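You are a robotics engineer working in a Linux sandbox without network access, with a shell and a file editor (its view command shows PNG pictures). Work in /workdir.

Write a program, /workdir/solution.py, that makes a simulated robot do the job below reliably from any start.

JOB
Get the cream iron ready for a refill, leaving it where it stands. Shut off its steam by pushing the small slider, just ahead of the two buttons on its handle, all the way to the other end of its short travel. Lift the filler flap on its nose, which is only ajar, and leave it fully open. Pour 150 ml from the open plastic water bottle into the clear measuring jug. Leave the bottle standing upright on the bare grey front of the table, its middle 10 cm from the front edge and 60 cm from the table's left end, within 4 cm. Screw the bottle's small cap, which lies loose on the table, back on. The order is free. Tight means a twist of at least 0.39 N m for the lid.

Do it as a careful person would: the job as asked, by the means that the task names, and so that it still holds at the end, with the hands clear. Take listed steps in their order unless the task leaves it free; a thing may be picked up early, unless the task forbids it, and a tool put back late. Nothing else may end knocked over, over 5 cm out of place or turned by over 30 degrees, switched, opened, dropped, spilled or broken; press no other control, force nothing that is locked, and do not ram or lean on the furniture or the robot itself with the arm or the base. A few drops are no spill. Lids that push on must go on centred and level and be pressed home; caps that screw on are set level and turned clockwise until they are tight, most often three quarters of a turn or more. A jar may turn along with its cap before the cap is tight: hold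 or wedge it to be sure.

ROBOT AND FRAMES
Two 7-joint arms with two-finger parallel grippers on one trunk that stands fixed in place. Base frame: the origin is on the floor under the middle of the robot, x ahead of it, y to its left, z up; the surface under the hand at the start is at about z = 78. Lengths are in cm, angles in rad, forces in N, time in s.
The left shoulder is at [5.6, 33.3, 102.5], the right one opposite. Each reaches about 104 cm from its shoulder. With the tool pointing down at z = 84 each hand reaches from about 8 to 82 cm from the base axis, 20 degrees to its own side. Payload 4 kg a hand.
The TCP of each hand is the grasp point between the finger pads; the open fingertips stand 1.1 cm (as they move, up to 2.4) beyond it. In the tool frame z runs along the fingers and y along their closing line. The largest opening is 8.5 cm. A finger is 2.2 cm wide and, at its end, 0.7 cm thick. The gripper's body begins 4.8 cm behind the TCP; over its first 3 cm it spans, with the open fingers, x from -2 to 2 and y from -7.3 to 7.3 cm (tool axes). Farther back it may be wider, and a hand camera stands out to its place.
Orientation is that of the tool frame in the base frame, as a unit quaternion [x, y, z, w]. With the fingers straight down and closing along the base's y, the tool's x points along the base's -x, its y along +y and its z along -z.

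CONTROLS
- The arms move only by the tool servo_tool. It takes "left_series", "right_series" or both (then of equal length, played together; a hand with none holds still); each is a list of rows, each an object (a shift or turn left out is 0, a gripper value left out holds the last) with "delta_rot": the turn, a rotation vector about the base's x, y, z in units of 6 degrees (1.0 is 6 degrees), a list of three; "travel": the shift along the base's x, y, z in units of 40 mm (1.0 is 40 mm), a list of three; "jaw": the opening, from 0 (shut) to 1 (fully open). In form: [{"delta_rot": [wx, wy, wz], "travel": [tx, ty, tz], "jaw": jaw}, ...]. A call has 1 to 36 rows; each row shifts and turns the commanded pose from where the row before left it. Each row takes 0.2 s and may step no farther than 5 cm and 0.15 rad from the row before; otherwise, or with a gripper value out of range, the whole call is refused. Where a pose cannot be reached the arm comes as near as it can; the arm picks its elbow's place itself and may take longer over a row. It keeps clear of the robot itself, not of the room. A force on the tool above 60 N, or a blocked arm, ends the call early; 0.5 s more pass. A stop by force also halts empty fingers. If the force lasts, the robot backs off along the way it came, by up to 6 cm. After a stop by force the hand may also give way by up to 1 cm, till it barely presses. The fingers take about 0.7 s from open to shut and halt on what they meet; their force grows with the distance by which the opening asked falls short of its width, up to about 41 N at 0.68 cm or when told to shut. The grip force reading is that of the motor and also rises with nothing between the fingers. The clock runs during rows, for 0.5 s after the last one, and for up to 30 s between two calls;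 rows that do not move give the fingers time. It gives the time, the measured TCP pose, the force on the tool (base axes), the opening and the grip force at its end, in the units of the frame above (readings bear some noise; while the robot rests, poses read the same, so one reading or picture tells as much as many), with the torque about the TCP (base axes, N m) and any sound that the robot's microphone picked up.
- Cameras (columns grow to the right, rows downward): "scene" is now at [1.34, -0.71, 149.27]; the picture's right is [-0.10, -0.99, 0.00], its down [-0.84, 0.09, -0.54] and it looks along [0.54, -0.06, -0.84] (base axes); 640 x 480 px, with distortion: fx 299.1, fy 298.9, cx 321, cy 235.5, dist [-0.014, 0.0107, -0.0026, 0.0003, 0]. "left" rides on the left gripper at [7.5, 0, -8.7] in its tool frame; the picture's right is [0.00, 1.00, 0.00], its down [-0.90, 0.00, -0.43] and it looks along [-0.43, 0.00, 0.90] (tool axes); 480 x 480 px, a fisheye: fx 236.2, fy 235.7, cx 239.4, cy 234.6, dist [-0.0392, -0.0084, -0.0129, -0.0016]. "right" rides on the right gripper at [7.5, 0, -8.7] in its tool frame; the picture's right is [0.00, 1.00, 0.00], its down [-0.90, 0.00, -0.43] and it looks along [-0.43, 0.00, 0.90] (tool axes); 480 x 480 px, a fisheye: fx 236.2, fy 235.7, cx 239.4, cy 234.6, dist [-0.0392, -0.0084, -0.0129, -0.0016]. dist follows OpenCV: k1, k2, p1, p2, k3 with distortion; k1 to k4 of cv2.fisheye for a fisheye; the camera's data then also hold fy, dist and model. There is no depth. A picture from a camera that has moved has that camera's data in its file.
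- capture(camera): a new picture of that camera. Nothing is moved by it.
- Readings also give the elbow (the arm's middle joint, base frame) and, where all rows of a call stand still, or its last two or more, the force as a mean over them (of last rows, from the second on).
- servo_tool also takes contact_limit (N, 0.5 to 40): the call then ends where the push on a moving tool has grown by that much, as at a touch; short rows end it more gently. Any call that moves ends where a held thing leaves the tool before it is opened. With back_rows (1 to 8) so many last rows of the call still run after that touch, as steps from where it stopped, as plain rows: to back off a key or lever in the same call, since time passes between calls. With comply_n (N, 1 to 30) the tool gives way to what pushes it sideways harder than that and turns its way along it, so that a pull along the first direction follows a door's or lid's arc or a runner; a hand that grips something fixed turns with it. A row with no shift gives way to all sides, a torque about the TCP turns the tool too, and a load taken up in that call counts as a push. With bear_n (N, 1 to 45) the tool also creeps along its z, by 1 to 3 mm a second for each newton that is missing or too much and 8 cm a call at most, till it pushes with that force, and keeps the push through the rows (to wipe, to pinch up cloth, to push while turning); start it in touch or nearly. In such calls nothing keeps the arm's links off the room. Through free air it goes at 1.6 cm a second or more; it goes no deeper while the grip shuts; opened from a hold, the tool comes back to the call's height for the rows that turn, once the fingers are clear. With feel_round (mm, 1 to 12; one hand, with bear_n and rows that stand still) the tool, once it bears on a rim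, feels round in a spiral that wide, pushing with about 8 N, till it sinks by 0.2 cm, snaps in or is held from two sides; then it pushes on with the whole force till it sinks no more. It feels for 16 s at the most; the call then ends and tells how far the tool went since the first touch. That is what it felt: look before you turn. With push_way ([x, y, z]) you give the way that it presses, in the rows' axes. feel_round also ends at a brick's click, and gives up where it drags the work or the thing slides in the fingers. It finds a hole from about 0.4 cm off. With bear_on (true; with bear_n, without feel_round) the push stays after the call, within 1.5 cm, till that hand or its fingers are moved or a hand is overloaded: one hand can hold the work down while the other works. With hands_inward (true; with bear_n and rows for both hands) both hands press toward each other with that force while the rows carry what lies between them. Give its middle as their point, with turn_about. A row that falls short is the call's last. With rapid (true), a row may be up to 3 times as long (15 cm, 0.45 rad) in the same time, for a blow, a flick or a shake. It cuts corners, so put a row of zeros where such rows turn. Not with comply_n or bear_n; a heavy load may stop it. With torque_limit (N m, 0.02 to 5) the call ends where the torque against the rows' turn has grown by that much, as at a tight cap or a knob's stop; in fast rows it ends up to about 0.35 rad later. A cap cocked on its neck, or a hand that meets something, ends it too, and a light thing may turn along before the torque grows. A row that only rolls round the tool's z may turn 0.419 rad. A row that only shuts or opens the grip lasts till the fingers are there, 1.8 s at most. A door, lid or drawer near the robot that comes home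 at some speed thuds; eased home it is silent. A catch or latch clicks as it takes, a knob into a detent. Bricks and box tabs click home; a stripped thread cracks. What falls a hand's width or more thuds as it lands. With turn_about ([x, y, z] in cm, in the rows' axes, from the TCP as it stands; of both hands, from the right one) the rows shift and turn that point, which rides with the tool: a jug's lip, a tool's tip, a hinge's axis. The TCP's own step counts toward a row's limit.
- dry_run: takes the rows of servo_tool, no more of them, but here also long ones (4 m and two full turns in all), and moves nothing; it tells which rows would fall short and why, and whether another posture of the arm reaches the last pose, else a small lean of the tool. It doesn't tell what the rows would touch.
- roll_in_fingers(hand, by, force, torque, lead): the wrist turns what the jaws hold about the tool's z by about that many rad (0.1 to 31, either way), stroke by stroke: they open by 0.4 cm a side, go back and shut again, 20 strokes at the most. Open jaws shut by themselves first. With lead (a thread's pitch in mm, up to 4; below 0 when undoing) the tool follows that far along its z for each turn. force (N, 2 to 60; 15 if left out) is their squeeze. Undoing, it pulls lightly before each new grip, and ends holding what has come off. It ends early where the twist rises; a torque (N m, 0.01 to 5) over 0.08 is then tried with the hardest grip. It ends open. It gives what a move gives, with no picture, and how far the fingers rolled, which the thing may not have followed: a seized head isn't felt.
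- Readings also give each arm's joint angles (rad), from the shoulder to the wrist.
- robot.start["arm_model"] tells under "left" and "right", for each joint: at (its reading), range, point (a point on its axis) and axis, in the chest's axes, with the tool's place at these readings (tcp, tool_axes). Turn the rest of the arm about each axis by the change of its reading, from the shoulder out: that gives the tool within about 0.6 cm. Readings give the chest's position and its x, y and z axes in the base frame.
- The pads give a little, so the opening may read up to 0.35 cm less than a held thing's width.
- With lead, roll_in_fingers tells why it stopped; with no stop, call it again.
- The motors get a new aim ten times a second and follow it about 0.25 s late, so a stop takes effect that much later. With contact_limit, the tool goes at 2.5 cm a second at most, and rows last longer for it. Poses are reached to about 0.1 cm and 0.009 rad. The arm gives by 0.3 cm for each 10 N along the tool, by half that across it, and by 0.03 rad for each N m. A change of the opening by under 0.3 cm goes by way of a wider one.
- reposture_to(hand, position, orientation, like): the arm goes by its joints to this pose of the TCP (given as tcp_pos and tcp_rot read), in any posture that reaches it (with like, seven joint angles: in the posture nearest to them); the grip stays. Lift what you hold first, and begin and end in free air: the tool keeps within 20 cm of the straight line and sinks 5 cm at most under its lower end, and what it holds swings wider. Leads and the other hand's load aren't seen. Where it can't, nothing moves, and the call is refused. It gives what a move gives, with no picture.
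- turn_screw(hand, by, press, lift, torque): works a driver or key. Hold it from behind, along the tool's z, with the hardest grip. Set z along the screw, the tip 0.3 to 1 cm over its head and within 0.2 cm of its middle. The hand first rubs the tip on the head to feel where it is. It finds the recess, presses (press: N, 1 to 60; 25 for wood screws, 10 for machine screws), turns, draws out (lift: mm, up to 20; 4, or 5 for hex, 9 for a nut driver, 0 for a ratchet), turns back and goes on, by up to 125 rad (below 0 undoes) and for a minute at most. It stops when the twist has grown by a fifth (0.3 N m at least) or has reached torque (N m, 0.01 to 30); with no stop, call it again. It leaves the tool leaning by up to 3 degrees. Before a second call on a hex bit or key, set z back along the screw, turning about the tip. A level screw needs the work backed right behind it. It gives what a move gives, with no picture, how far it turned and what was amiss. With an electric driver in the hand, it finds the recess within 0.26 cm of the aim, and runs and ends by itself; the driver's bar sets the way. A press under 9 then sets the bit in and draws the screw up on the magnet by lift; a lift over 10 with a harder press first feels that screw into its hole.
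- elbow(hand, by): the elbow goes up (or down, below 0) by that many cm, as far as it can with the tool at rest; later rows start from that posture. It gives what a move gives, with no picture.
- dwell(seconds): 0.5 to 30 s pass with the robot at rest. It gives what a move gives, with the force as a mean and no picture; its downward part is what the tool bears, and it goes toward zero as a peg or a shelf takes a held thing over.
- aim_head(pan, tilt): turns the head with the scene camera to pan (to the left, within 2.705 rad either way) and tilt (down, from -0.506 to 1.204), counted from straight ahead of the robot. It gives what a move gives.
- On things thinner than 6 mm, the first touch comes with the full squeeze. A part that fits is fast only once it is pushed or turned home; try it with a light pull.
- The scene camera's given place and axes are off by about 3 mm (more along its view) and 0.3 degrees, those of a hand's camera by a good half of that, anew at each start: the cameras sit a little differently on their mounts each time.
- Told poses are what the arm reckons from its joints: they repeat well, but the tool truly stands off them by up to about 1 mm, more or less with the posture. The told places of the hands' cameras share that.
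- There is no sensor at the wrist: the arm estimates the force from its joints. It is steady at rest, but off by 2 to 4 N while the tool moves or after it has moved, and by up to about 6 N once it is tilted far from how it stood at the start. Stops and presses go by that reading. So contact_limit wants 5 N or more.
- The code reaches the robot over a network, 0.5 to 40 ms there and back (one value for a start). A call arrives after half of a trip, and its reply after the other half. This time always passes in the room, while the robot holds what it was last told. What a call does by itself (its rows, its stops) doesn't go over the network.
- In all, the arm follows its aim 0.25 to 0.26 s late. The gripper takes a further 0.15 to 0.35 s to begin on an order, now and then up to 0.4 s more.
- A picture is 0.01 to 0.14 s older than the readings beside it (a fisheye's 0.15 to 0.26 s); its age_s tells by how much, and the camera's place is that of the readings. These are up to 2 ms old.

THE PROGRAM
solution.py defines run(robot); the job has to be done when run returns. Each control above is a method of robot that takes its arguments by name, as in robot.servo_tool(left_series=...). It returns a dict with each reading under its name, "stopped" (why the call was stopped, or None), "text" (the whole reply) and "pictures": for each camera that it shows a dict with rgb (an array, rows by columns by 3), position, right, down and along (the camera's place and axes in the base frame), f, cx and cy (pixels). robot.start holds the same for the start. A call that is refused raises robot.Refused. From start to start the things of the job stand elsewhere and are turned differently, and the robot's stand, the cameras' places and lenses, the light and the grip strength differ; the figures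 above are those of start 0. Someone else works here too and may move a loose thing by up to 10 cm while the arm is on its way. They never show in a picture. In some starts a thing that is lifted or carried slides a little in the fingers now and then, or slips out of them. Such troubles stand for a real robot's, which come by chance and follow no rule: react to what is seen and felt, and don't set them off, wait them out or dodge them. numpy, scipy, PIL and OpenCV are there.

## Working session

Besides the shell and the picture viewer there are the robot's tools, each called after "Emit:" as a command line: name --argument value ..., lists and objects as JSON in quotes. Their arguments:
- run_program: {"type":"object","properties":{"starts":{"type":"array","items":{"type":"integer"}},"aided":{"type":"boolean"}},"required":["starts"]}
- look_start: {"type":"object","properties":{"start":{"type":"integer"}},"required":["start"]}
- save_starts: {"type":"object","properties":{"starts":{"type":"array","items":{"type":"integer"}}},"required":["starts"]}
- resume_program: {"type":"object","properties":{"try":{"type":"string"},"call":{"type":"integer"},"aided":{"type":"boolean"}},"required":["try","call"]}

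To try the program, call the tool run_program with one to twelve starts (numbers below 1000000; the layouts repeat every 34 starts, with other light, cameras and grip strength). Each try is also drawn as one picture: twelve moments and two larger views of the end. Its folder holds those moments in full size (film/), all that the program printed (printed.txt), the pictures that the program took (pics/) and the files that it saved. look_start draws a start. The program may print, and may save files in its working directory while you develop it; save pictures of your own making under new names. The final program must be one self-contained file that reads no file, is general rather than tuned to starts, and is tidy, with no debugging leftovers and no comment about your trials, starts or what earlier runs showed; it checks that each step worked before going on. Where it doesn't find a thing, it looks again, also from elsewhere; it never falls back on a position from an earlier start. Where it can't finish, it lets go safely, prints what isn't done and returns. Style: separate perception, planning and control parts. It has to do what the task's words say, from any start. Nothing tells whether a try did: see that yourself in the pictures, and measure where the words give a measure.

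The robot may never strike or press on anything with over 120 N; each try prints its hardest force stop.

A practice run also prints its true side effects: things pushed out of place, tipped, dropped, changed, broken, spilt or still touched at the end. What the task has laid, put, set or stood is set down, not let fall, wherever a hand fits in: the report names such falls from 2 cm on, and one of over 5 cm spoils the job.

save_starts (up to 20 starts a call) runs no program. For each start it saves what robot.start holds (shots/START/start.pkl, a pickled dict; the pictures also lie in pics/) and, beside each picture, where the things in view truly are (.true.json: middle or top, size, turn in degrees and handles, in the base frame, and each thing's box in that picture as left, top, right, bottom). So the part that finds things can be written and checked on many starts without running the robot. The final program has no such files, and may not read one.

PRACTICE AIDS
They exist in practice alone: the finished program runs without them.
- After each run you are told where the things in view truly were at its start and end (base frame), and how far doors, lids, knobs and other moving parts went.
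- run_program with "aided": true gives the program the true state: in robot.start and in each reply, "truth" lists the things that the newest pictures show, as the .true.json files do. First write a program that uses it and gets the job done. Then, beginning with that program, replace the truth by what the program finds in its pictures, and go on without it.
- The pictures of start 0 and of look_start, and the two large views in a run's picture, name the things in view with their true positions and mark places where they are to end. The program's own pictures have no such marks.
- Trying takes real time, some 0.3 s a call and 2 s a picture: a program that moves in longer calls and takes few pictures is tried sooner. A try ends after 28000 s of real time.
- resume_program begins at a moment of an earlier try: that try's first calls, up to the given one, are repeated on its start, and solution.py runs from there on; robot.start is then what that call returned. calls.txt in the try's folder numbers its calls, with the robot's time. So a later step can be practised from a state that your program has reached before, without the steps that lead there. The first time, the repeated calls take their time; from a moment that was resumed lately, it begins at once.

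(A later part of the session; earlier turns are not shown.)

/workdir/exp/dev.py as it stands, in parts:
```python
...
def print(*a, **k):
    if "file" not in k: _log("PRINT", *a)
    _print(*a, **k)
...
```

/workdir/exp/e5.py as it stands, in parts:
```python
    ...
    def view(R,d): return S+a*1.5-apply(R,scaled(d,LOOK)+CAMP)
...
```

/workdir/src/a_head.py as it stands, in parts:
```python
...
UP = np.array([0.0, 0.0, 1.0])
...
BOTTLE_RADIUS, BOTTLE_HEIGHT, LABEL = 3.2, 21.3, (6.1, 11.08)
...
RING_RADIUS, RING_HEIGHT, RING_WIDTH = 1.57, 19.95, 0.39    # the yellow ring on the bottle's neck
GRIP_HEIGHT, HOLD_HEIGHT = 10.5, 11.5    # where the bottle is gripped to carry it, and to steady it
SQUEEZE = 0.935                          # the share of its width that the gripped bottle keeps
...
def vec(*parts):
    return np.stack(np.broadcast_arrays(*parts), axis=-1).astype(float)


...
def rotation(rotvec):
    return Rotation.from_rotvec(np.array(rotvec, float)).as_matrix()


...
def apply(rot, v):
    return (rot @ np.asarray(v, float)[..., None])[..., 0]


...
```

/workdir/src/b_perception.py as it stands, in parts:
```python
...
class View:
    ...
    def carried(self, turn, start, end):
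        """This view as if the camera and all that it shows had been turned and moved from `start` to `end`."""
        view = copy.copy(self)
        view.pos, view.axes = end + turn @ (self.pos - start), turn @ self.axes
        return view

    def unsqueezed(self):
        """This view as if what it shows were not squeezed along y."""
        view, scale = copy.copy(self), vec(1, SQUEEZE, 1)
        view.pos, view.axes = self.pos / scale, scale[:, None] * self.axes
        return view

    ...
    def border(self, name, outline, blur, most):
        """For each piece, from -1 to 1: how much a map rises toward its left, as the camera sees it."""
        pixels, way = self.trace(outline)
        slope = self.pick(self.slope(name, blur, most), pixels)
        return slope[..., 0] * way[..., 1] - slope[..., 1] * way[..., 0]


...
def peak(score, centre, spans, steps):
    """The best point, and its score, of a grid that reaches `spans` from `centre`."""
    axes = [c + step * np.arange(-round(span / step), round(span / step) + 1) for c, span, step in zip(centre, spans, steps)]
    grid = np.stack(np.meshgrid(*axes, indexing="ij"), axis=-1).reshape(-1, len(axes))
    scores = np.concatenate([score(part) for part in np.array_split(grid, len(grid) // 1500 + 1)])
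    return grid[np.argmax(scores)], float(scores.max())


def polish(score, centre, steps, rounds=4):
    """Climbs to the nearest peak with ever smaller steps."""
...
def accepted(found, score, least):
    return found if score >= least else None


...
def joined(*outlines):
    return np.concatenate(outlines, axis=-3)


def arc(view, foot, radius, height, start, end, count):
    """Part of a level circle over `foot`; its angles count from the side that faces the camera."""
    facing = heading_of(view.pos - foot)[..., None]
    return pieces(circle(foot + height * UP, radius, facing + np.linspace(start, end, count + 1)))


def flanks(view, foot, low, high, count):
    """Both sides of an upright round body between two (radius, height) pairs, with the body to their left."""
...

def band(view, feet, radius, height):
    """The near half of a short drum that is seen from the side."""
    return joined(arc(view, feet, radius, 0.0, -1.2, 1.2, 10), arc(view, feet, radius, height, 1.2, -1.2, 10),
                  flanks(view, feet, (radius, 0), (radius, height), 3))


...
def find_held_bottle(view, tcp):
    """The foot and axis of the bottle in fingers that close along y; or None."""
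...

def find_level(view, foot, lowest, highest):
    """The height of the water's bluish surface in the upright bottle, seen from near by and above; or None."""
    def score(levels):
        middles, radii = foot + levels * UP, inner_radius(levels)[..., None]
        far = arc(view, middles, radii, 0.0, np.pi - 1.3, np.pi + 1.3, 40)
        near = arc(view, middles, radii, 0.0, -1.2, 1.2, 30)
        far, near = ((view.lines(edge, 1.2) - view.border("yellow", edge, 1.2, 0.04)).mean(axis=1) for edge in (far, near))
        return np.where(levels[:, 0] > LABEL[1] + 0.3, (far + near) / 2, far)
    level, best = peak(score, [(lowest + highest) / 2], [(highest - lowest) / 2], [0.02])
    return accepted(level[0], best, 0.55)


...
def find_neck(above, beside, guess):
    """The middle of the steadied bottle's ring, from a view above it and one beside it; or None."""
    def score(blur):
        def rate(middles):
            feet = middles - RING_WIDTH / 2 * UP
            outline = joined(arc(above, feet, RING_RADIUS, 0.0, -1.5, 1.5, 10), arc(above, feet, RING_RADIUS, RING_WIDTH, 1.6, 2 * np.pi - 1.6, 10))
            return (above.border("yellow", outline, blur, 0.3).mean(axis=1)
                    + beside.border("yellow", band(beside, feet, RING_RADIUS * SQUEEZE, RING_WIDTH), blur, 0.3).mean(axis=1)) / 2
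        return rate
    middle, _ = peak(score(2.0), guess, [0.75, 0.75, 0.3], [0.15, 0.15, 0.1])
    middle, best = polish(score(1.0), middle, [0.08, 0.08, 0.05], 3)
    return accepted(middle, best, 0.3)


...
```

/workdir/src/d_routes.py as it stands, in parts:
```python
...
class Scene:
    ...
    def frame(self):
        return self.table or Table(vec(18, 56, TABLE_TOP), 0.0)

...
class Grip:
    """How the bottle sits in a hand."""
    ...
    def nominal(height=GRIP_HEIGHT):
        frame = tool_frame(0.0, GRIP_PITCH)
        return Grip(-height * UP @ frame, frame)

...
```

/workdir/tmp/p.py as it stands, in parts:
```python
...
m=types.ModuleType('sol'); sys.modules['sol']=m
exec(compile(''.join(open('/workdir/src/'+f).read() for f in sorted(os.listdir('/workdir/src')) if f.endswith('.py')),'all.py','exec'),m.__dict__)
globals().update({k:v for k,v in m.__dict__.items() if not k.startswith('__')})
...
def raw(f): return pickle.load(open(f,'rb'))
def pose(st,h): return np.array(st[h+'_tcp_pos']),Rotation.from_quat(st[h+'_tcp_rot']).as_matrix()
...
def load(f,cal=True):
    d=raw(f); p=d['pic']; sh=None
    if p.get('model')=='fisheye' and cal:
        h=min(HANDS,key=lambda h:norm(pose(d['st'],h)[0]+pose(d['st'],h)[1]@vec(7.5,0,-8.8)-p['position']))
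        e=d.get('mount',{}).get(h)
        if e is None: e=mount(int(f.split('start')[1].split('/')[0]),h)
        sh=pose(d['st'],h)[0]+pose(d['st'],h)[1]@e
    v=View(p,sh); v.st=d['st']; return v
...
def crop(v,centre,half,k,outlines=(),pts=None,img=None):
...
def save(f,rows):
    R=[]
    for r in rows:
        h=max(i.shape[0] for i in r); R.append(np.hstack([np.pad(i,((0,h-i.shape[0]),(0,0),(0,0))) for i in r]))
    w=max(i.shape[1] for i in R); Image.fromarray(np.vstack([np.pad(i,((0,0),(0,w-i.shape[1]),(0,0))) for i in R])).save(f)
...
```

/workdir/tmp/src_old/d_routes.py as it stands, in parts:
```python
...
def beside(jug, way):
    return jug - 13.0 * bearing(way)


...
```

View /workdir/tmp/a.png

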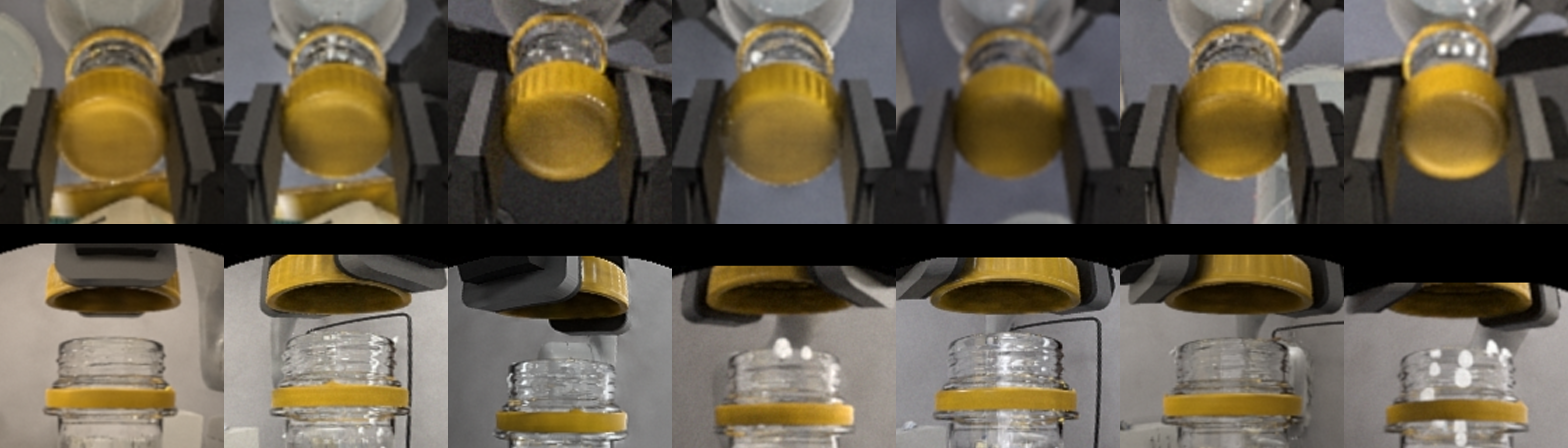

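```bash
cd /workdir && n=$(grep -n "pick_cap" runs/011_start12/log.txt | head -1 | cut -d: -f1); sed -n "$n,$((n+22))p" runs/011_start12/log.txt | cut -c1-170; echo; grep -E "TIP|VOLUME" runs/011_start*/log.txt | sed 's/runs.011_//; s/log.txt//' | cut -c1-90; echo; n=$(grep -n "jug is not seen" runs/011_start32/log.txt | head -1 | cut -d: -f1); sed -n "1,$((n+2))p" runs/011_start32/log.txt | grep -v " leg " | cut -c1-170 | tail -52
```

```text
[ 159.1   653] p040_left pick_cap<cap_bottle
[ 159.1   653]    find_cap [34.13 22.06 78.  ] score 0.67/0.42 
[ 161.6   656] servo_ l 10 [34.11 22.02 86.98] w 8.53 F [-0.9  0.8 -1. ] q [ 0.3  0.3 -0.1  2.2  0.1  0.7 -0.7] 
[ 162.6   659] p041_left pick_cap<cap_bottle
[ 162.6   659]    find_cap [34.09 22.03 78.  ] score 0.68/0.42 
[ 164.0   661] servo_ l 1 [34.12 22.02 87.03] w 5.04 F [-1.2  0.5 -0.8] q [ 0.3  0.3 -0.1  2.2  0.1  0.7 -0.7] 
[ 165.3   663] servo_ l 4 [34.1  22.03 83.47] w 5.04 F [-1.6  1.1  0.5] q [ 0.3  0.4 -0.1  2.3  0.1  0.5 -0.7] 
[ 166.3   665] p042_left pick_cap<cap_bottle
[ 166.3   665]    find_cap [34.09 22.   78.  ] score 0.69/0.42 
[ 168.1   668] servo_ l 6 [34.1  22.04 80.37] w 5.04 F [-0.2  1.3  0.7] q [ 0.3  0.4 -0.1  2.3  0.1  0.4 -0.7] 
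[ 169.9   672] servo_ l 1 [34.09 22.05 80.38] w 3.13 F [-0.1  1.1  0.2] q [ 0.3  0.4 -0.1  2.3  0.1  0.4 -0.7] 
[ 171.2   674] servo_ l 4 [34.13 21.95 82.02] w 3.13 F [-0.6  0.   0.2] q [ 0.3  0.4 -0.1  2.3  0.1  0.4 -0.7] 
[ 172.2   677] p043_left held_cap<pick_cap<cap_bottle C([34.0, 21.9, 80.2], 0, '')
[ 172.2   677]    find_raised_cap [34.25 22.   79.82] score 0.64/0.3 
[ 173.6   680] servo_ l 4 [34.29 21.94 87.06] w 3.13 F [-1.2  0.8 -0.1] q [ 0.3  0.3 -0.1  2.2  0.   0.7 -0.7] 
[ 176.9   687] servo_ l 14 [ 32.95  10.29 107.06] w 3.13 F [ 0.5  0.9 -0.9] q [ 0.5  0.1 -0.2  1.7  0.   1.4 -1. ] 
[ 178.8   691] servo_ l 7 [ 31.92   0.4  107.15] w 3.13 F [-0.2  0.9 -0.1] q [ 0.7  0.3 -0.3  1.5  0.1  1.4 -1.2] 
[ 179.8   695] p044_left held_cap<cap_bottle C([31.9, 0.4, 105.4], 0, '')
[ 179.8   695]    find_raised_cap [ 32.19   0.49 105.2 ] score 0.59/0.3 
[ 179.8   695] PLAN right ['fetch_stage'] 500 0.4s (2, {'heading': 2.28})
[ 179.8   695]        leg [ 40.4  -9.4 110. ] [-0.5  1.  -0.9  1.4  2.6 -1.6 -1.1]
[ 179.8   695]        leg [39.1 -7.8 91. ] [-0.4  1.3 -0.8  1.5  2.7 -1.4 -0.9]
[ 179.8   695]        leg [32.   0.4 89.5] [-0.3  1.3 -0.8  1.7  2.6 -1.1 -0.8]

start11/:[  57.6   111] VOLUME 396.3
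start11/:[  72.8   162] TIP 85.17 keeps 231.3 way -1.36
start11/:[  99.5   441] VOLUME 268.9
start11/:[  99.5   441] TIP 85.92 keeps 214.4 way -1.36
start11/:[ 125.2   588] VOLUME 244.6
start12/:[  53.1   102] VOLUME 396.3
start12/:[  66.8   148] TIP 85.17 keeps 231.3 way 1.51
start12/:[  94.2   422] VOLUME 275.9
start12/:[  94.2   422] TIP 86.16 keeps 209.2 way 1.51
start12/:[ 121.0   574] VOLUME 237.6
start18/:[  50.8    98] VOLUME 396.3
start18/:[  62.0   139] TIP 85.17 keeps 231.3 way 1.37
start18/:[  87.7   411] VOLUME 270.0
start18/:[  87.7   411] TIP 85.96 keeps 213.5 way 1.37
start18/:[ 114.4   559] VOLUME 241.1
start2/:[  49.6    99] VOLUME 396.3
start2/:[  58.8   135] TIP 85.17 keeps 231.3 way 1.27
start2/:[  86.8   430] VOLUME 254.3
start2/:[  86.8   430] TIP 85.43 keeps 225.4 way 1.27
start2/:[ 116.6   545] VOLUME 255.7
start2/:[ 116.6   545] TIP 85.75 keeps 218.3 way 1.27
start2/:[ 146.4   648] VOLUME 256.3
start2/:[ 146.4   648] TIP 86.08 keeps 210.8 way 1.27
start2/:[ 174.6   763] VOLUME 251.3
start24/:[  57.9   108] VOLUME 395.8
start24/:[  71.4   154] TIP 85.19 keeps 230.8 way -1.32
start24/:[  98.2   424] VOLUME 268.0
start24/:[  98.2   424] TIP 85.93 keeps 214.1 way -1.32
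start24/:[ 124.8   579] VOLUME 236.7
start29/:[  55.8   104] VOLUME 395.5
start29/:[  67.8   148] TIP 85.2 keeps 230.5 way 1.38
start29/:[  93.9   418] VOLUME 273.0
start29/:[  93.9   418] TIP 86.12 keeps 209.9 way 1.38
start29/:[ 122.3   572] VOLUME 243.7
start30/:[  60.7   121] VOLUME 391.5
start30/:[ 126.5   261] VOLUME 395.3
start30/:[ 139.1   313] TIP 85.39 keeps 226.5 way 1.18
start30/:[ 165.6   554] VOLUME 265.9
start30/:[ 165.6   554] TIP 86.2 keeps 208.1 way 1.18
start30/:[ 191.2   683] VOLUME 239.1
start32/:[  70.0   145] VOLUME 396.6
start32/:[ 141.7   317] VOLUME 395.0
start32/:[ 200.7   435] VOLUME 395.0
start32/:[ 259.6   542] VOLUME 395.3

[  57.8   114]    find_ring [ 0.64 -0.12 20.07] score 0.57/0.4 
[  57.8   114]    grip foot [ -0.45   0.02 -10.44] lean 2.71
[  57.8   115]    find_level 13.680 score 0.84/0.55 
[  58.9   117] servo_ l 2 [34.29 32.17 90.96] w 5.89 F [ 1.8 -1.  -6.6] q [-1.2  1.1  0.   2.4  2.1 -1.3  0.3] 
[  60.4   121] p012_left held_bottle<_held2<check_grip<measure_water B([34.4, 32.0, 91.1], 3, '')
[  60.4   121]    find_ring [ 0.12 -0.01 19.99] score 0.61/0.4 
[  60.4   121]    grip foot [  0.09  -0.02 -10.46] lean 0.15
[  60.4   121]    find_level 14.000 score 1.00/0.55 
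[  61.4   123] servo_ l 2 [34.56 31.75 90.91] w 5.89 F [ 1.2  0.  -6.7] q [-1.2  1.   0.   2.4  2.  -1.3  0.3] 
[  62.9   127] p013_left held_bottle<_held2<check_grip<measure_water B([34.7, 31.5, 91.0], 0, '')
[  62.9   127]    find_ring [ 0.61 -0.14 20.07] score 0.57/0.4 
[  62.9   127]    grip foot [ -0.53   0.01 -10.42] lean 3.1
[  62.9   128]    find_level 13.680 score 0.84/0.55 
[  64.0   130] servo_ l 2 [34.19 32.18 90.96] w 5.89 F [ 1.3  0.2 -6.8] q [-1.2  1.1 -0.   2.4  2.1 -1.3  0.3] 
[  65.5   134] p014_left held_bottle<_held2<check_grip<measure_water B([34.3, 32.0, 90.7], 4, '')
[  65.5   135]    find_ring [-0.2  -0.03 19.56] score 0.63/0.4 
[  65.5   135]    grip foot [  0.23  -0.02 -10.86] lean -1.06
[  65.5   135]    find_level 14.020 score 0.99/0.55 
[  66.8   137] servo_ l 3 [34.69 31.55 91.3 ] w 5.89 F [ 1.1  0.2 -6.8] q [-1.1  1.   0.   2.5  2.  -1.3  0.3] 
[  68.3   141] p015_left held_bottle<_held2<check_grip<measure_water B([34.8, 31.4, 91.0], 0, '')
[  68.3   141]    find_ring [-0.16 -0.01 19.56] score 0.64/0.4 
[  68.3   141]    grip foot [  0.21  -0.02 -10.86] lean -0.93
[  68.3   141]    find_level 13.900 score 1.26/0.55 
[  70.0   145] p016_left held_bottle<_held2<check_grip<measure_water
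[  70.0   145]    find_ring [-0.16 -0.03 19.56] score 0.64/0.4 
[  70.0   145]    grip foot [  0.33  -0.01 -10.84] lean -1.5
[  70.0   145]    find_level 13.920 score 1.34/0.55 
[  70.0   145] VOLUME 396.6
[  70.0   147] p017_scene jug_moved<approach_jug<pour_water
[  70.0   148] p018_left jug_moved<approach_jug<pour_water
[  70.0   149] p019_right jug_moved<approach_jug<pour_water
[  70.0   150]    find_jug [ 41.88 -38.46  78.  ] score 0.60/0.42 
[  70.0   152] PLAN left ['pour_stage', 'stand_stage'] 500 2.6s (79, {'turn': -0.94, 'bend': 11.49, 'way': 1.28, 'apart': 12.97, 'goal_turn': 0.0, 'goal_bend': 1.9, 'goal
[  77.5   167] servo_ l 20 [44.49 -0.43 91.32] w 5.89 F [ 1.9  1.1 -6.9] q [-0.2  1.  -0.5  2.2  1.4 -1.   0.1] 
[  78.5   172] p020_left held_bottle<_held2<check_grip<carry B([44.5, -0.6, 91.0], 1, '')
[  78.5   172]    find_ring [-0.15 -0.03 19.57] score 0.65/0.4 
[  78.5   172]    grip foot [  0.22  -0.02 -10.85] lean -0.83
[  78.5   174] p021_scene jug_moved<approach_jug<pour_water
[  78.5   175] p022_left jug_moved<approach_jug<pour_water
[  78.5   177] p023_right jug_moved<approach_jug<pour_water
[  78.5   177]    find_jug [ 41.94 -38.46  78.  ] score 0.59/0.42 
[  83.4   188] servo_ l 20 [ 31.32 -30.95  91.36] w 5.89 F [ 1.6  0.1 -7.4] q [ 0.4  1.2 -0.7  1.7  1.4 -0.7 -0.3] 
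[  84.4   193] p024_left held_bottle<_held2<check_grip<carry B([31.3, -31.0, 91.0], 0, '')
[  84.4   193]    find_ring [-0.12 -0.01 19.57] score 0.69/0.4 
[  84.4   193]    grip foot [  0.29   0.01 -10.84] lean -1.16
[  84.4   195] p025_scene jug_moved<approach_jug<pour_water
[  84.4   197] p026_left jug_moved<approach_jug<pour_water
[  84.4   198] p027_right jug_moved<approach_jug<pour_water
[  84.4   198]    find_jug [ 41.88 -38.71  78.  ] score 0.32/0.42 REJECTED
[  84.4   198] PRINT While pouring the water: the jug is not seen.
[  86.1   201] servo_ l 4 [ 31.32 -30.91  89.54] w 5.89 F [ 1.9  0.7 -7.3] q [ 0.4  1.2 -0.6  1.7  1.5 -0.8 -0.2] 
[  87.2   203] servo_ l 3 [ 31.35 -30.95  89.05] w 5.89 F [ 1.9  0.6 -6.9] q [ 0.4  1.2 -0.6  1.6  1.5 -0.8 -0.2] 
```

```bash
cd /workdir && grep -h "find_jug" runs/011_start*/log.txt | awk '{print $(NF-1), $NF}' | grep -o "[0-9.]*/" | tr -d / | sort -n | tr '\n' ' '; echo; n=$(grep -n "no clear route on" runs/011_start30/log.txt | head -1 | cut -d: -f1); sed -n "1,$((n+2))p" runs/011_start30/log.txt | cut -c1-200 | tail -62
```

```text
0.32 0.34 0.36 0.37 0.45 0.46 0.48 0.49 0.50 0.50 0.54 0.57 0.57 0.58 0.59 0.59 0.59 0.60 0.60 0.60 0.61 0.61 0.63 0.63 0.63 0.63 0.63 0.63 0.63 0.64 0.64 0.64 0.64 0.64 0.65 0.65 0.65 0.65 0.65 0.65 0.66 0.66 0.66 0.67 0.67 0.68 0.68 0.68 0.69 0.69 0.69 0.69 0.69 0.69 0.69 0.69 0.70 0.70 0.70 0.70 0.70 0.70 0.71 0.71 0.71 0.71 0.72 0.73 0.74 0.74 0.75 0.75 0.75 0.75 0.75 0.75 0.76 0.76 0.76 0.76 0.76 0.76 0.76 0.77 0.77 0.77 0.78 0.78 0.79 0.79 0.79 0.79 0.79 0.80 0.80 0.80 0.81 0.81 0.82 0.82 
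[  17.7    35]    find_cap [33.94 27.22 78.  ] score 0.74/0.42 
[  17.7    36]    find_iron Iron([74.52  6.87 91.5 ],28.6) score 0.80/0.35 
[  17.7    40] PLAN left ['fetch_stage', 'pour_stage', 'stand_stage'] 500 2.4s (88, {'heading': -1.23, 'turn': -1.06, 'bend': 19.72, 'way': 1.13, 'apart': 13.33, 'goal_turn': 0.0, 'goal_bend': -1.71, 
[  17.7    40]        leg [ 21.   42.4 110. ] [-2.   0.6 -0.7  2.  -0.5  1.8  2.5]
[  17.7    40]        leg [21.7 40.5 90. ] [-1.8  1.1 -0.6  2.1 -0.3  1.3  2.7]
[  17.7    40]        leg [25.4 30.2 88.5] [-1.7  1.2 -0.6  2.4 -0.4  0.9  2.7]
[  17.7    40]        leg [25.4 30.2 91. ] [-1.7  1.2 -0.7  2.4 -0.4  0.9  2.7]
[  17.7    40]        leg [44.6  7.  91. ] [-0.7  1.3 -0.9  1.8 -0.6  0.8  2.4]
[  17.7    40]        leg [ 24.4 -15.5  91. ] [-0.   1.4 -1.   1.8 -0.6  0.7  2.3]
[  17.7    40]        leg [ 25.1 -16.9  95.6] [ 0.4  1.  -0.6  1.3 -0.6  1.4  0.9]
[  17.7    40]        leg [ 25.  -16.7  97.3] [ 0.6  1.1 -0.5  1.  -0.6  1.7  0.4]
[  17.7    40]        leg [ 25.1 -16.9  95.6] [ 0.4  1.  -0.5  1.3 -0.6  1.4  0.9]
[  17.7    40]        leg [ 24.4 -15.5  91. ] [ 0.   1.3 -1.   1.8 -0.7  0.7  2.4]
[  17.7    40]        leg [ 24.4 -15.5  91. ] [ 0.   1.3 -1.   1.8 -0.7  0.7  2.4]
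[  17.7    40]        leg [29.4 -5.7 91. ] [-0.2  1.3 -0.9  1.8 -0.6  1.   2.3]
[  17.7    40]        leg [31.2  5.2 91. ] [-0.4  1.2 -0.8  1.8 -0.5  1.2  2.4]
[  17.7    40]        leg [31.2  5.2 88.5] [-0.4  1.3 -0.8  1.8 -0.4  1.1  2.4]
[  17.7    40]        leg [38.3 13.5 90. ] [-0.5  1.3 -0.8  1.5 -0.4  1.5  2.3]
[  17.7    40]        leg [ 39.6  15.  110. ] [-0.6  0.9 -0.9  1.4 -0.6  1.7  2.1]
[  17.7    49] PLAN right ['fetch_stage', 'pour_stage', 'stand_stage'] 500 4.7s None
[  28.9    60] repost l 0 [ 36.7   39.69 114.97] w 8.52 F [1.  1.9 2.5] q [ 1.3  0.2  2.   1.6 -0.4  1.7  1.2] 
[  31.2    63] repost l 0 [ 32.73  36.73 112.92] w 8.52 F [0.4 0.1 2.2] q [ 0.8  0.   1.4  1.7 -0.4  1.7  1.5] 
[  33.5    66] repost l 0 [ 31.05  33.31 110.98] w 8.52 F [1.4 1.4 2.7] q [ 0.1  0.1  0.9  1.8 -0.6  1.8  1.7] 
[  35.9    70] repost l 0 [ 31.07  31.56 112.01] w 8.52 F [1.7 4.  1.4] q [-0.6  0.2  0.4  2.  -0.8  1.9  2. ] 
[  38.2    74] repost l 0 [ 31.5   32.81 117.24] w 8.52 F [0.1 3.5 0.5] q [-1.2  0.3 -0.1  2.2 -0.9  1.9  2.2] 
[  40.8    77] repost l 0 [ 21.06  42.37 109.99] w 8.52 F [1.2 4.8 2.5] q [-2.   0.6 -0.7  2.  -0.5  1.8  2.5] 
[  41.8    80] p006_left grasp_bottle<take_bottle<pour_water
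[  41.8    80]    find_bottle [25.19 30.44 78.  ] score 0.79/0.5 
[  44.8    84] servo_ l 12 [21.53 40.75 89.97] w 8.52 F [1.2 2.9 3.1] q [-1.8  1.1 -0.6  2.1 -0.3  1.3  2.7] 
[  45.8    86] p007_left grasp_bottle<take_bottle<pour_water
[  45.8    86]    find_bottle [25.25 30.25 78.  ] score 0.88/0.5 
[  49.1    91] servo_ l 13 [25.26 30.19 88.56] w 8.52 F [2.3 5.3 3.2] q [-1.7  1.2 -0.7  2.4 -0.3  0.9  2.7] 
[  50.1    94] p008_left grasp_bottle<take_bottle<pour_water
[  50.1    94]    find_ring [25.44 30.03 98.07] score 0.65/0.4 
[  51.9    97] servo_ l 1 [25.29 30.23 88.58] w 6.04 F [0.6 2.  2. ] q [-1.7  1.2 -0.7  2.4 -0.3  0.9  2.7] 
[  52.9   100] p009_left held_bottle<_held2<check_grip<take_bottle B([25.4, 30.0, 88.7], 0, '')
[  52.9   100]    find_ring [ 0.19 -0.14 19.98] score 0.64/0.4 
[  52.9   100]    grip foot [  0.15  -0.11 -10.47] lean 0.12
[  54.5   104] servo_ l 5 [25.17 30.21 90.99] w 6.04 F [ 1.3  6.2 -4.9] q [-1.8  1.2 -0.7  2.4 -0.4  0.9  2.6] 
[  55.5   108] p010_left held_bottle<_held2<check_grip<take_bottle B([25.3, 29.9, 91.0], 1, '')
[  55.5   108]    find_ring [ 0.55 -0.1  20.02] score 0.61/0.4 
[  55.5   108]    grip foot [ -0.24  -0.08 -10.46] lean 1.99
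[  56.6   110] servo_ l 2 [25.06 30.56 90.97] w 6.04 F [ 4.   3.1 -0.6] q [-1.8  1.2 -0.7  2.4 -0.3  0.9  2.7] 
[  58.1   114] p011_left held_bottle<_held2<check_grip<measure_water B([25.2, 30.3, 91.0], 2, '')
[  58.1   114]    find_ring [ 0.89 -0.01 20.05] score 0.59/0.4 
[  58.1   114]    grip foot [ -0.97  -0.04 -10.43] lean 5.24
[  58.1   114]    find_level 13.700 score 0.80/0.55 
[  59.2   116] servo_ l 2 [24.88 31.15 90.96] w 6.04 F [ 0.7  5.6 -1.5] q [-1.8  1.3 -0.7  2.3 -0.3  1.   2.7] 
[  60.7   120] p012_left held_bottle<_held2<check_grip<measure_water B([25.0, 30.9, 91.1], 5, '')
[  60.7   121]    find_ring [ 1.37  0.03 20.06] score 0.57/0.4 
[  60.7   121]    grip foot [ -1.75  -0.06 -10.36] lean 8.55
[  60.7   121]    find_level 13.740 score 0.77/0.55 
[  60.7   121] VOLUME 391.5
[  60.7   122] p013_scene jug_moved<approach_jug<pour_water
[  60.7   123] p014_left jug_moved<approach_jug<pour_water
[  60.7   124] p015_right jug_moved<approach_jug<pour_water
[  60.7   124]    find_jug [ 29.81 -27.69  78.  ] score 0.69/0.42 
[  60.7   125] PLAN left ['pour_stage', 'stand_stage'] 500 0.7s None
[  60.7   127] PLAN left ['pour_stage', 'stand_stage'] 1500 2.0s None
[  60.7   127] PRINT While pouring the water: there is no clear route on for the left hand.
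[  65.2   135] servo_ l 4 [24.72 31.68 89.14] w 6.04 F [ 3.3  6.1 -1.6] q [-1.8  1.4 -0.6  2.3 -0.3  1.   2.7] 
[  66.3   137] servo_ l 3 [24.73 31.68 88.75] w 6.04 F [1.8 4.9 1.8] q [-1.8  1.4 -0.6  2.3 -0.3  1.   2.7] 
```

```bash
cd /workdir && cat > tmp/b7.py <<'E'
exec(open('/workdir/tmp/p.py').read())
rows=[]
def hv(f):
    v=load(f); h=f.split('_')[-1][:-4]; p,R=pose(v.st,h); n=Grip.nominal()
    return v.carried(n.frame@R.T,p,10.5*UP).unsqueezed()
for run,ns in (('011_start30',(9,10,11,12)),('011_start32',(11,12,13,15))):
    r=[]
    for n in ns:
        v=hv(f'runs/{run}/p{n:03d}_left.pkl'); foot,ax=find_held_bottle(v,10.5*UP); ring=foot+RING_HEIGHT*ax
        r.append(crop(v,19.9*UP,66,3,[band(v,ring-0.195*UP,RING_RADIUS,RING_WIDTH)]))
    rows.append(r)
save('tmp/a.png',rows)
E
python3 tmp/b7.py
```

```text
(no output)
```

View /workdir/tmp/a.png

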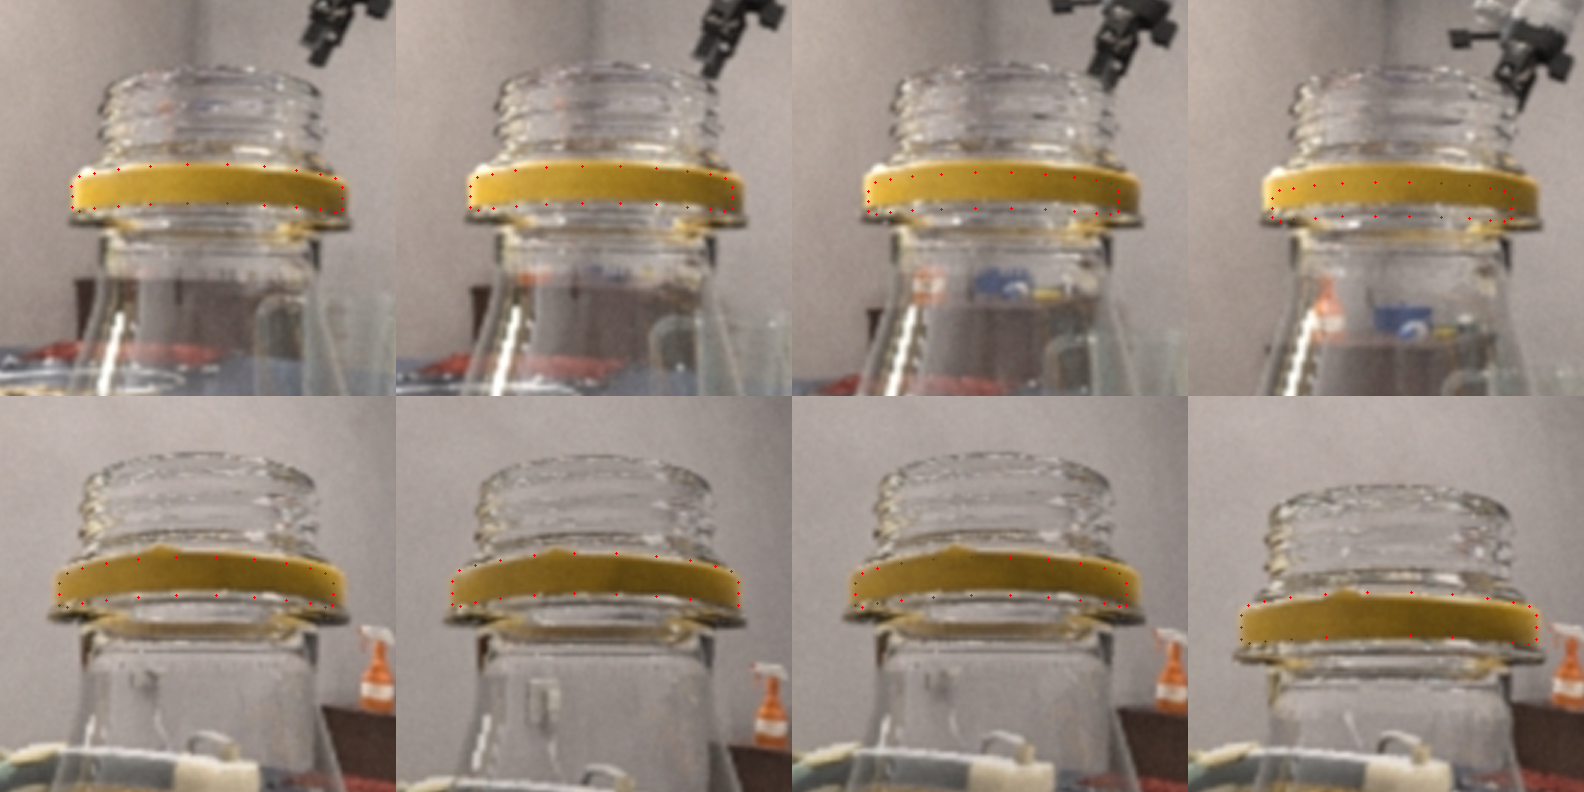

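```bash
cd /workdir && cat > tmp/ed.py <<'E'
def sub(f,a,b,n=1):
    s=open(f).read(); assert s.count(a)>=1,(f,a); assert n!=1 or s.count(a)==1,(f,a,s.count(a)); open(f,'w').write(s.replace(a,b))
def between(f,a,b,new):
    s=open(f).read(); i=s.index(a); j=s.index(b,i) if b else len(s); open(f,'w').write(s[:i]+new+s[j:])
A,B,C,D,E_,F=('/workdir/src/'+n for n in ('a_head.py','b_perception.py','c_plan.py','d_routes.py','e_control.py','f_job.py'))
E
python3 - <<'E'
exec(open('/workdir/tmp/ed.py').read())
between(B,"def band(view","def find_level",'''def ring_match(view, middles, blur, radius=RING_RADIUS):
    """How well the bottle's yellow ring around each of the middles fits a picture from the side."""
    feet = middles - RING_WIDTH / 2 * UP
    edges = joined(arc(view, feet, radius, 0.0, -1.2, 1.2, 8), arc(view, feet, radius, RING_WIDTH, 1.2, -1.2, 8))
    sides = flanks(view, feet, (radius, 0.03), (radius, RING_WIDTH - 0.03), 3)
    return sum(view.border("yellow", outline, blur, 0.3).mean(axis=1) for outline in (edges, sides)) / 2


def find_ring(view, guess, spans):
    """The middle of the bottle's ring, seen from the side and near by; or None."""
    middle, _ = peak(lambda middles: ring_match(view, middles, 2.5), guess, spans, [0.2, 0.1, 0.1])
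    middle, _ = peak(lambda middles: ring_match(view, middles, 1.0), middle, [0.8, 0.3, 0.2], [0.08, 0.04, 0.04])
    middle, best = polish(lambda middles: ring_match(view, middles, 1.0), middle, [0.04, 0.02, 0.02], 2)
    return accepted(middle, best, 0.4)


def find_held_bottle(view, tcp):
    """The foot and axis of the bottle in fingers that close along y; or None."""
    ring = find_ring(view, tcp + (RING_HEIGHT - GRIP_HEIGHT) * UP, [3.0, 0.4, 2.5])
    if ring is None:
        return None
    label_top = arc(view, ring - RING_HEIGHT * UP, BOTTLE_RADIUS, LABEL[1], 0.9, -0.9, 16) - ring

    def score(leans):
        outline = ring + apply(rotation(vec(0, leans, 0))[:, None], label_top)
        return -view.border("bright", outline, 1.2, 0.5).mean(axis=1)
    lean, _ = peak(score, [np.arctan2(ring[0] - tcp[0], ring[2] - tcp[2])], [0.1], [0.002])
    axis = rotation(vec(0, lean[0], 0)) @ UP
    return ring - RING_HEIGHT * axis, axis


''')
sub(B,'''            return (above.border("yellow", outline, blur, 0.3).mean(axis=1)
                    + beside.border("yellow", band(beside, feet, RING_RADIUS * SQUEEZE, RING_WIDTH), blur, 0.3).mean(axis=1)) / 2''',
'''            return (above.border("yellow", outline, blur, 0.3).mean(axis=1) + ring_match(beside, middles, blur, RING_RADIUS * SQUEEZE)) / 2''')
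sub(B,"middle, _ = peak(score(2.0), guess, [0.75, 0.75, 0.3], [0.15, 0.15, 0.1])","middle, _ = peak(score(2.0), guess, [0.8, 0.8, 0.6], [0.08, 0.08, 0.08])")
E
cat > tmp/b7.py <<'E'
exec(open('/workdir/tmp/p.py').read())
def hv(f):
    v=load(f); h=f.split('_')[-1][:-4]; p,R=pose(v.st,h); n=Grip.nominal()
    return v.carried(n.frame@R.T,p,10.5*UP).unsqueezed(),p,R,v.st,h
for run in sys.argv[1:]:
    print(run); t=time.time()
    for f in sorted(glob.glob(f'runs/{run}/p*.pkl')):
        ch=raw(f)['chain']
        if ch[0]!='held_bottle': continue
        v,p,R,st,h=hv(f); r=find_held_bottle(v,10.5*UP); T={x['name']:x for x in st['truth']}.get('water bottle')
        n=Grip.nominal(); up=(n.frame@R.T)@UP
        if r is None: print('  None',f); continue
        foot,ax=r; ring=foot+RING_HEIGHT*ax; tr=''
        if T: tr=f"true mid {n.frame@R.T@(np.array(T['centre'])-p)} tilt {T['tilt']} hand {np.degrees(np.arccos(up[2])):.1f}"
        key=f"ring {ring} lean {np.degrees(ax[0]):4.1f} mid {(foot+10.65*ax-10.5*UP)[[0,2]]}"
        print(' ',f[-14:-4],ch[3][:8].ljust(8),st[h+'_grip_width'],key,tr)
E
(OMP_NUM_THREADS=1 python3 tmp/b7.py 011_start30 011_start12 011_start24 > tmp/o1.txt & OMP_NUM_THREADS=1 python3 tmp/b7.py 011_start32 011_start2 011_start18 > tmp/o2.txt; wait); cat tmp/o1.txt; head -22 tmp/o2.txt; grep -A40 start2$ tmp/o2.txt
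```

```text
011_start30
011_start32Traceback (most recent call last):
  File "/workdir/tmp/b7.py", line 10, in <module>
    v,p,R,st,h=hv(f); r=find_held_bottle(v,10.5*UP); T={x['name']:x for x in st['truth']}.get('water bottle')
                        ~~~~~~~~~~~~~~~~^^^^^^^^^^^
  File "all.py", line 411, in find_held_bottle
  File "all.py", line 244, in peak
  File "all.py", line 409, in score
  File "all.py", line 77, in rotation
  File "scipy/spatial/transform/_rotation.pyx", line 1280, in scipy.spatial.transform._rotation.Rotation.from_rotvec
ValueError: Expected `rot_vec` to have shape (3,) or (N, 3), got (101, 1, 3)
Traceback (most recent call last):
  File "/workdir/tmp/b7.py", line 10, in <module>
    v,p,R,st,h=hv(f); r=find_held_bottle(v,10.5*UP); T={x['name']:x for x in st['truth']}.get('water bottle')
                        ~~~~~~~~~~~~~~~~^^^^^^^^^^^
  File "all.py", line 411, in find_held_bottle
  File "all.py", line 244, in peak
  File "all.py", line 409, in score
  File "all.py", line 77, in rotation
  File "scipy/spatial/transform/_rotation.pyx", line 1280, in scipy.spatial.transform._rotation.Rotation.from_rotvec
ValueError: Expected `rot_vec` to have shape (3,) or (N, 3), got (101, 1, 3)
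```

```bash
cd /workdir; ls; wc -l src/*.py; cat src/a_head.py; cat mk.sh; cat tmp/ed.py
```

```text
exp
mk.sh
pics
runs
shots
solution.py
src
src_v010
start0
tmp
  100 src/a_head.py
  501 src/b_perception.py
  278 src/c_plan.py
  262 src/d_routes.py
   96 src/e_control.py
  568 src/f_job.py
 1805 total
"""Gets the iron ready for a refill: pours the water, stands and caps the bottle,
shuts the steam slider and opens the filler flap.

Lengths are in cm and angles in rad, in the robot's base frame unless noted.
The parts are: geometry helpers, perception, planning, control, and the job itself.
"""
import copy
from dataclasses import dataclass, replace

import cv2
import numpy as np
from scipy.spatial.transform import Rotation

deg = np.radians
UP = np.array([0.0, 0.0, 1.0])
ROUND = np.linspace(0, 2 * np.pi, 32, endpoint=False)
HANDS = ("left", "right")
OTHER = {"left": "right", "right": "left"}

# What the job asks for.
POUR_VOLUME = 150.0
GOAL_FROM_FRONT, GOAL_FROM_LEFT = 10.0, 60.0
TIGHT = 0.39

# The things' measures. Heights count from a thing's foot.
TABLE_TOP, TABLE_LENGTH, TABLE_DEPTH = 78.0, 130.0, 89.0
BOTTLE_RADIUS, BOTTLE_HEIGHT, LABEL = 3.2, 21.3, (6.1, 11.08)
BOTTLE_INSIDE = np.array([(0.3, 3.05), (13.0, 3.05), (14.0, 2.9), (16.0, 2.25), (18.5, 1.2), (19.0, 1.08), (21.3, 1.08)])
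RING_RADIUS, RING_HEIGHT, RING_WIDTH = 1.57, 19.95, 0.39    # the yellow ring on the bottle's neck
GRIP_HEIGHT, HOLD_HEIGHT = 10.5, 11.5    # where the bottle is gripped to carry it, and to steady it
SQUEEZE = 0.935                          # the share of its width that the gripped bottle keeps
CAP_RADIUS, CAP_TOP_RADIUS, CAP_HEIGHT = 1.6, 1.5, 1.3
JUG_BASE, JUG_RIM = (4.9, 0.5), (6.0, 14.5)  # radius and height


class StepFailed(Exception):
    """A step could not be done, or its check came out wrong."""


# ======================================================================================
# Geometry helpers (all of them take stacks of values as well as single ones)
# ======================================================================================

def vec(*parts):
    return np.stack(np.broadcast_arrays(*parts), axis=-1).astype(float)


def norm(v):
    return np.linalg.norm(v, axis=-1)


def unit(v):
    return v / np.maximum(norm(v), 1e-9)[..., None]


def scaled(amount, v):
    return np.asarray(amount, float)[..., None] * v


def flat(v):
    return v * np.array([1.0, 1.0, 0.0])


def bearing(angle):
    return vec(np.cos(angle), np.sin(angle), 0.0)


def heading_of(v):
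    return np.arctan2(v[..., 1], v[..., 0])


def wrap(angle):
    return (angle + np.pi) % (2 * np.pi) - np.pi


def rotation(rotvec):
    return Rotation.from_rotvec(np.array(rotvec, float)).as_matrix()


def turn_between(start, end):
    return Rotation.from_matrix(end @ np.swapaxes(start, -1, -2)).as_rotvec()


def apply(rot, v):
    return (rot @ np.asarray(v, float)[..., None])[..., 0]


def tool_frame(heading, pitch, roll=0.0):
    """Fingers toward `heading`, `pitch` below level; at roll 0 the camera is on top."""
    along = scaled(np.cos(pitch), bearing(heading)) - scaled(np.sin(pitch), UP)
    top = scaled(np.sin(pitch), bearing(heading)) + scaled(np.cos(pitch), UP)
    return np.stack([top, np.cross(along, top), along], axis=-1) @ rotation(scaled(roll, UP))


def circle(centre, radius, angles):
    return np.asarray(centre)[..., None, :] + radius * bearing(angles)


def inner_radius(height):
    return np.interp(height, *BOTTLE_INSIDE.T)
#!/bin/bash
# mk.sh [extra files...] : builds solution.py
cd /workdir; cat src/*.py "$@" > solution.py; python3 -m pyflakes solution.py 2>/dev/null; python3 -c "compile(open('solution.py').read(),'solution.py','exec')"; wc -l solution.py
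def sub(f,a,b,n=1):
    s=open(f).read(); assert s.count(a)>=1,(f,a); assert n!=1 or s.count(a)==1,(f,a,s.count(a)); open(f,'w').write(s.replace(a,b))
def between(f,a,b,new):
    s=open(f).read(); i=s.index(a); j=s.index(b,i) if b else len(s); open(f,'w').write(s[:i]+new+s[j:])
A,B,C,D,E_,F=('/workdir/src/'+n for n in ('a_head.py','b_perception.py','c_plan.py','d_routes.py','e_control.py','f_job.py'))
```

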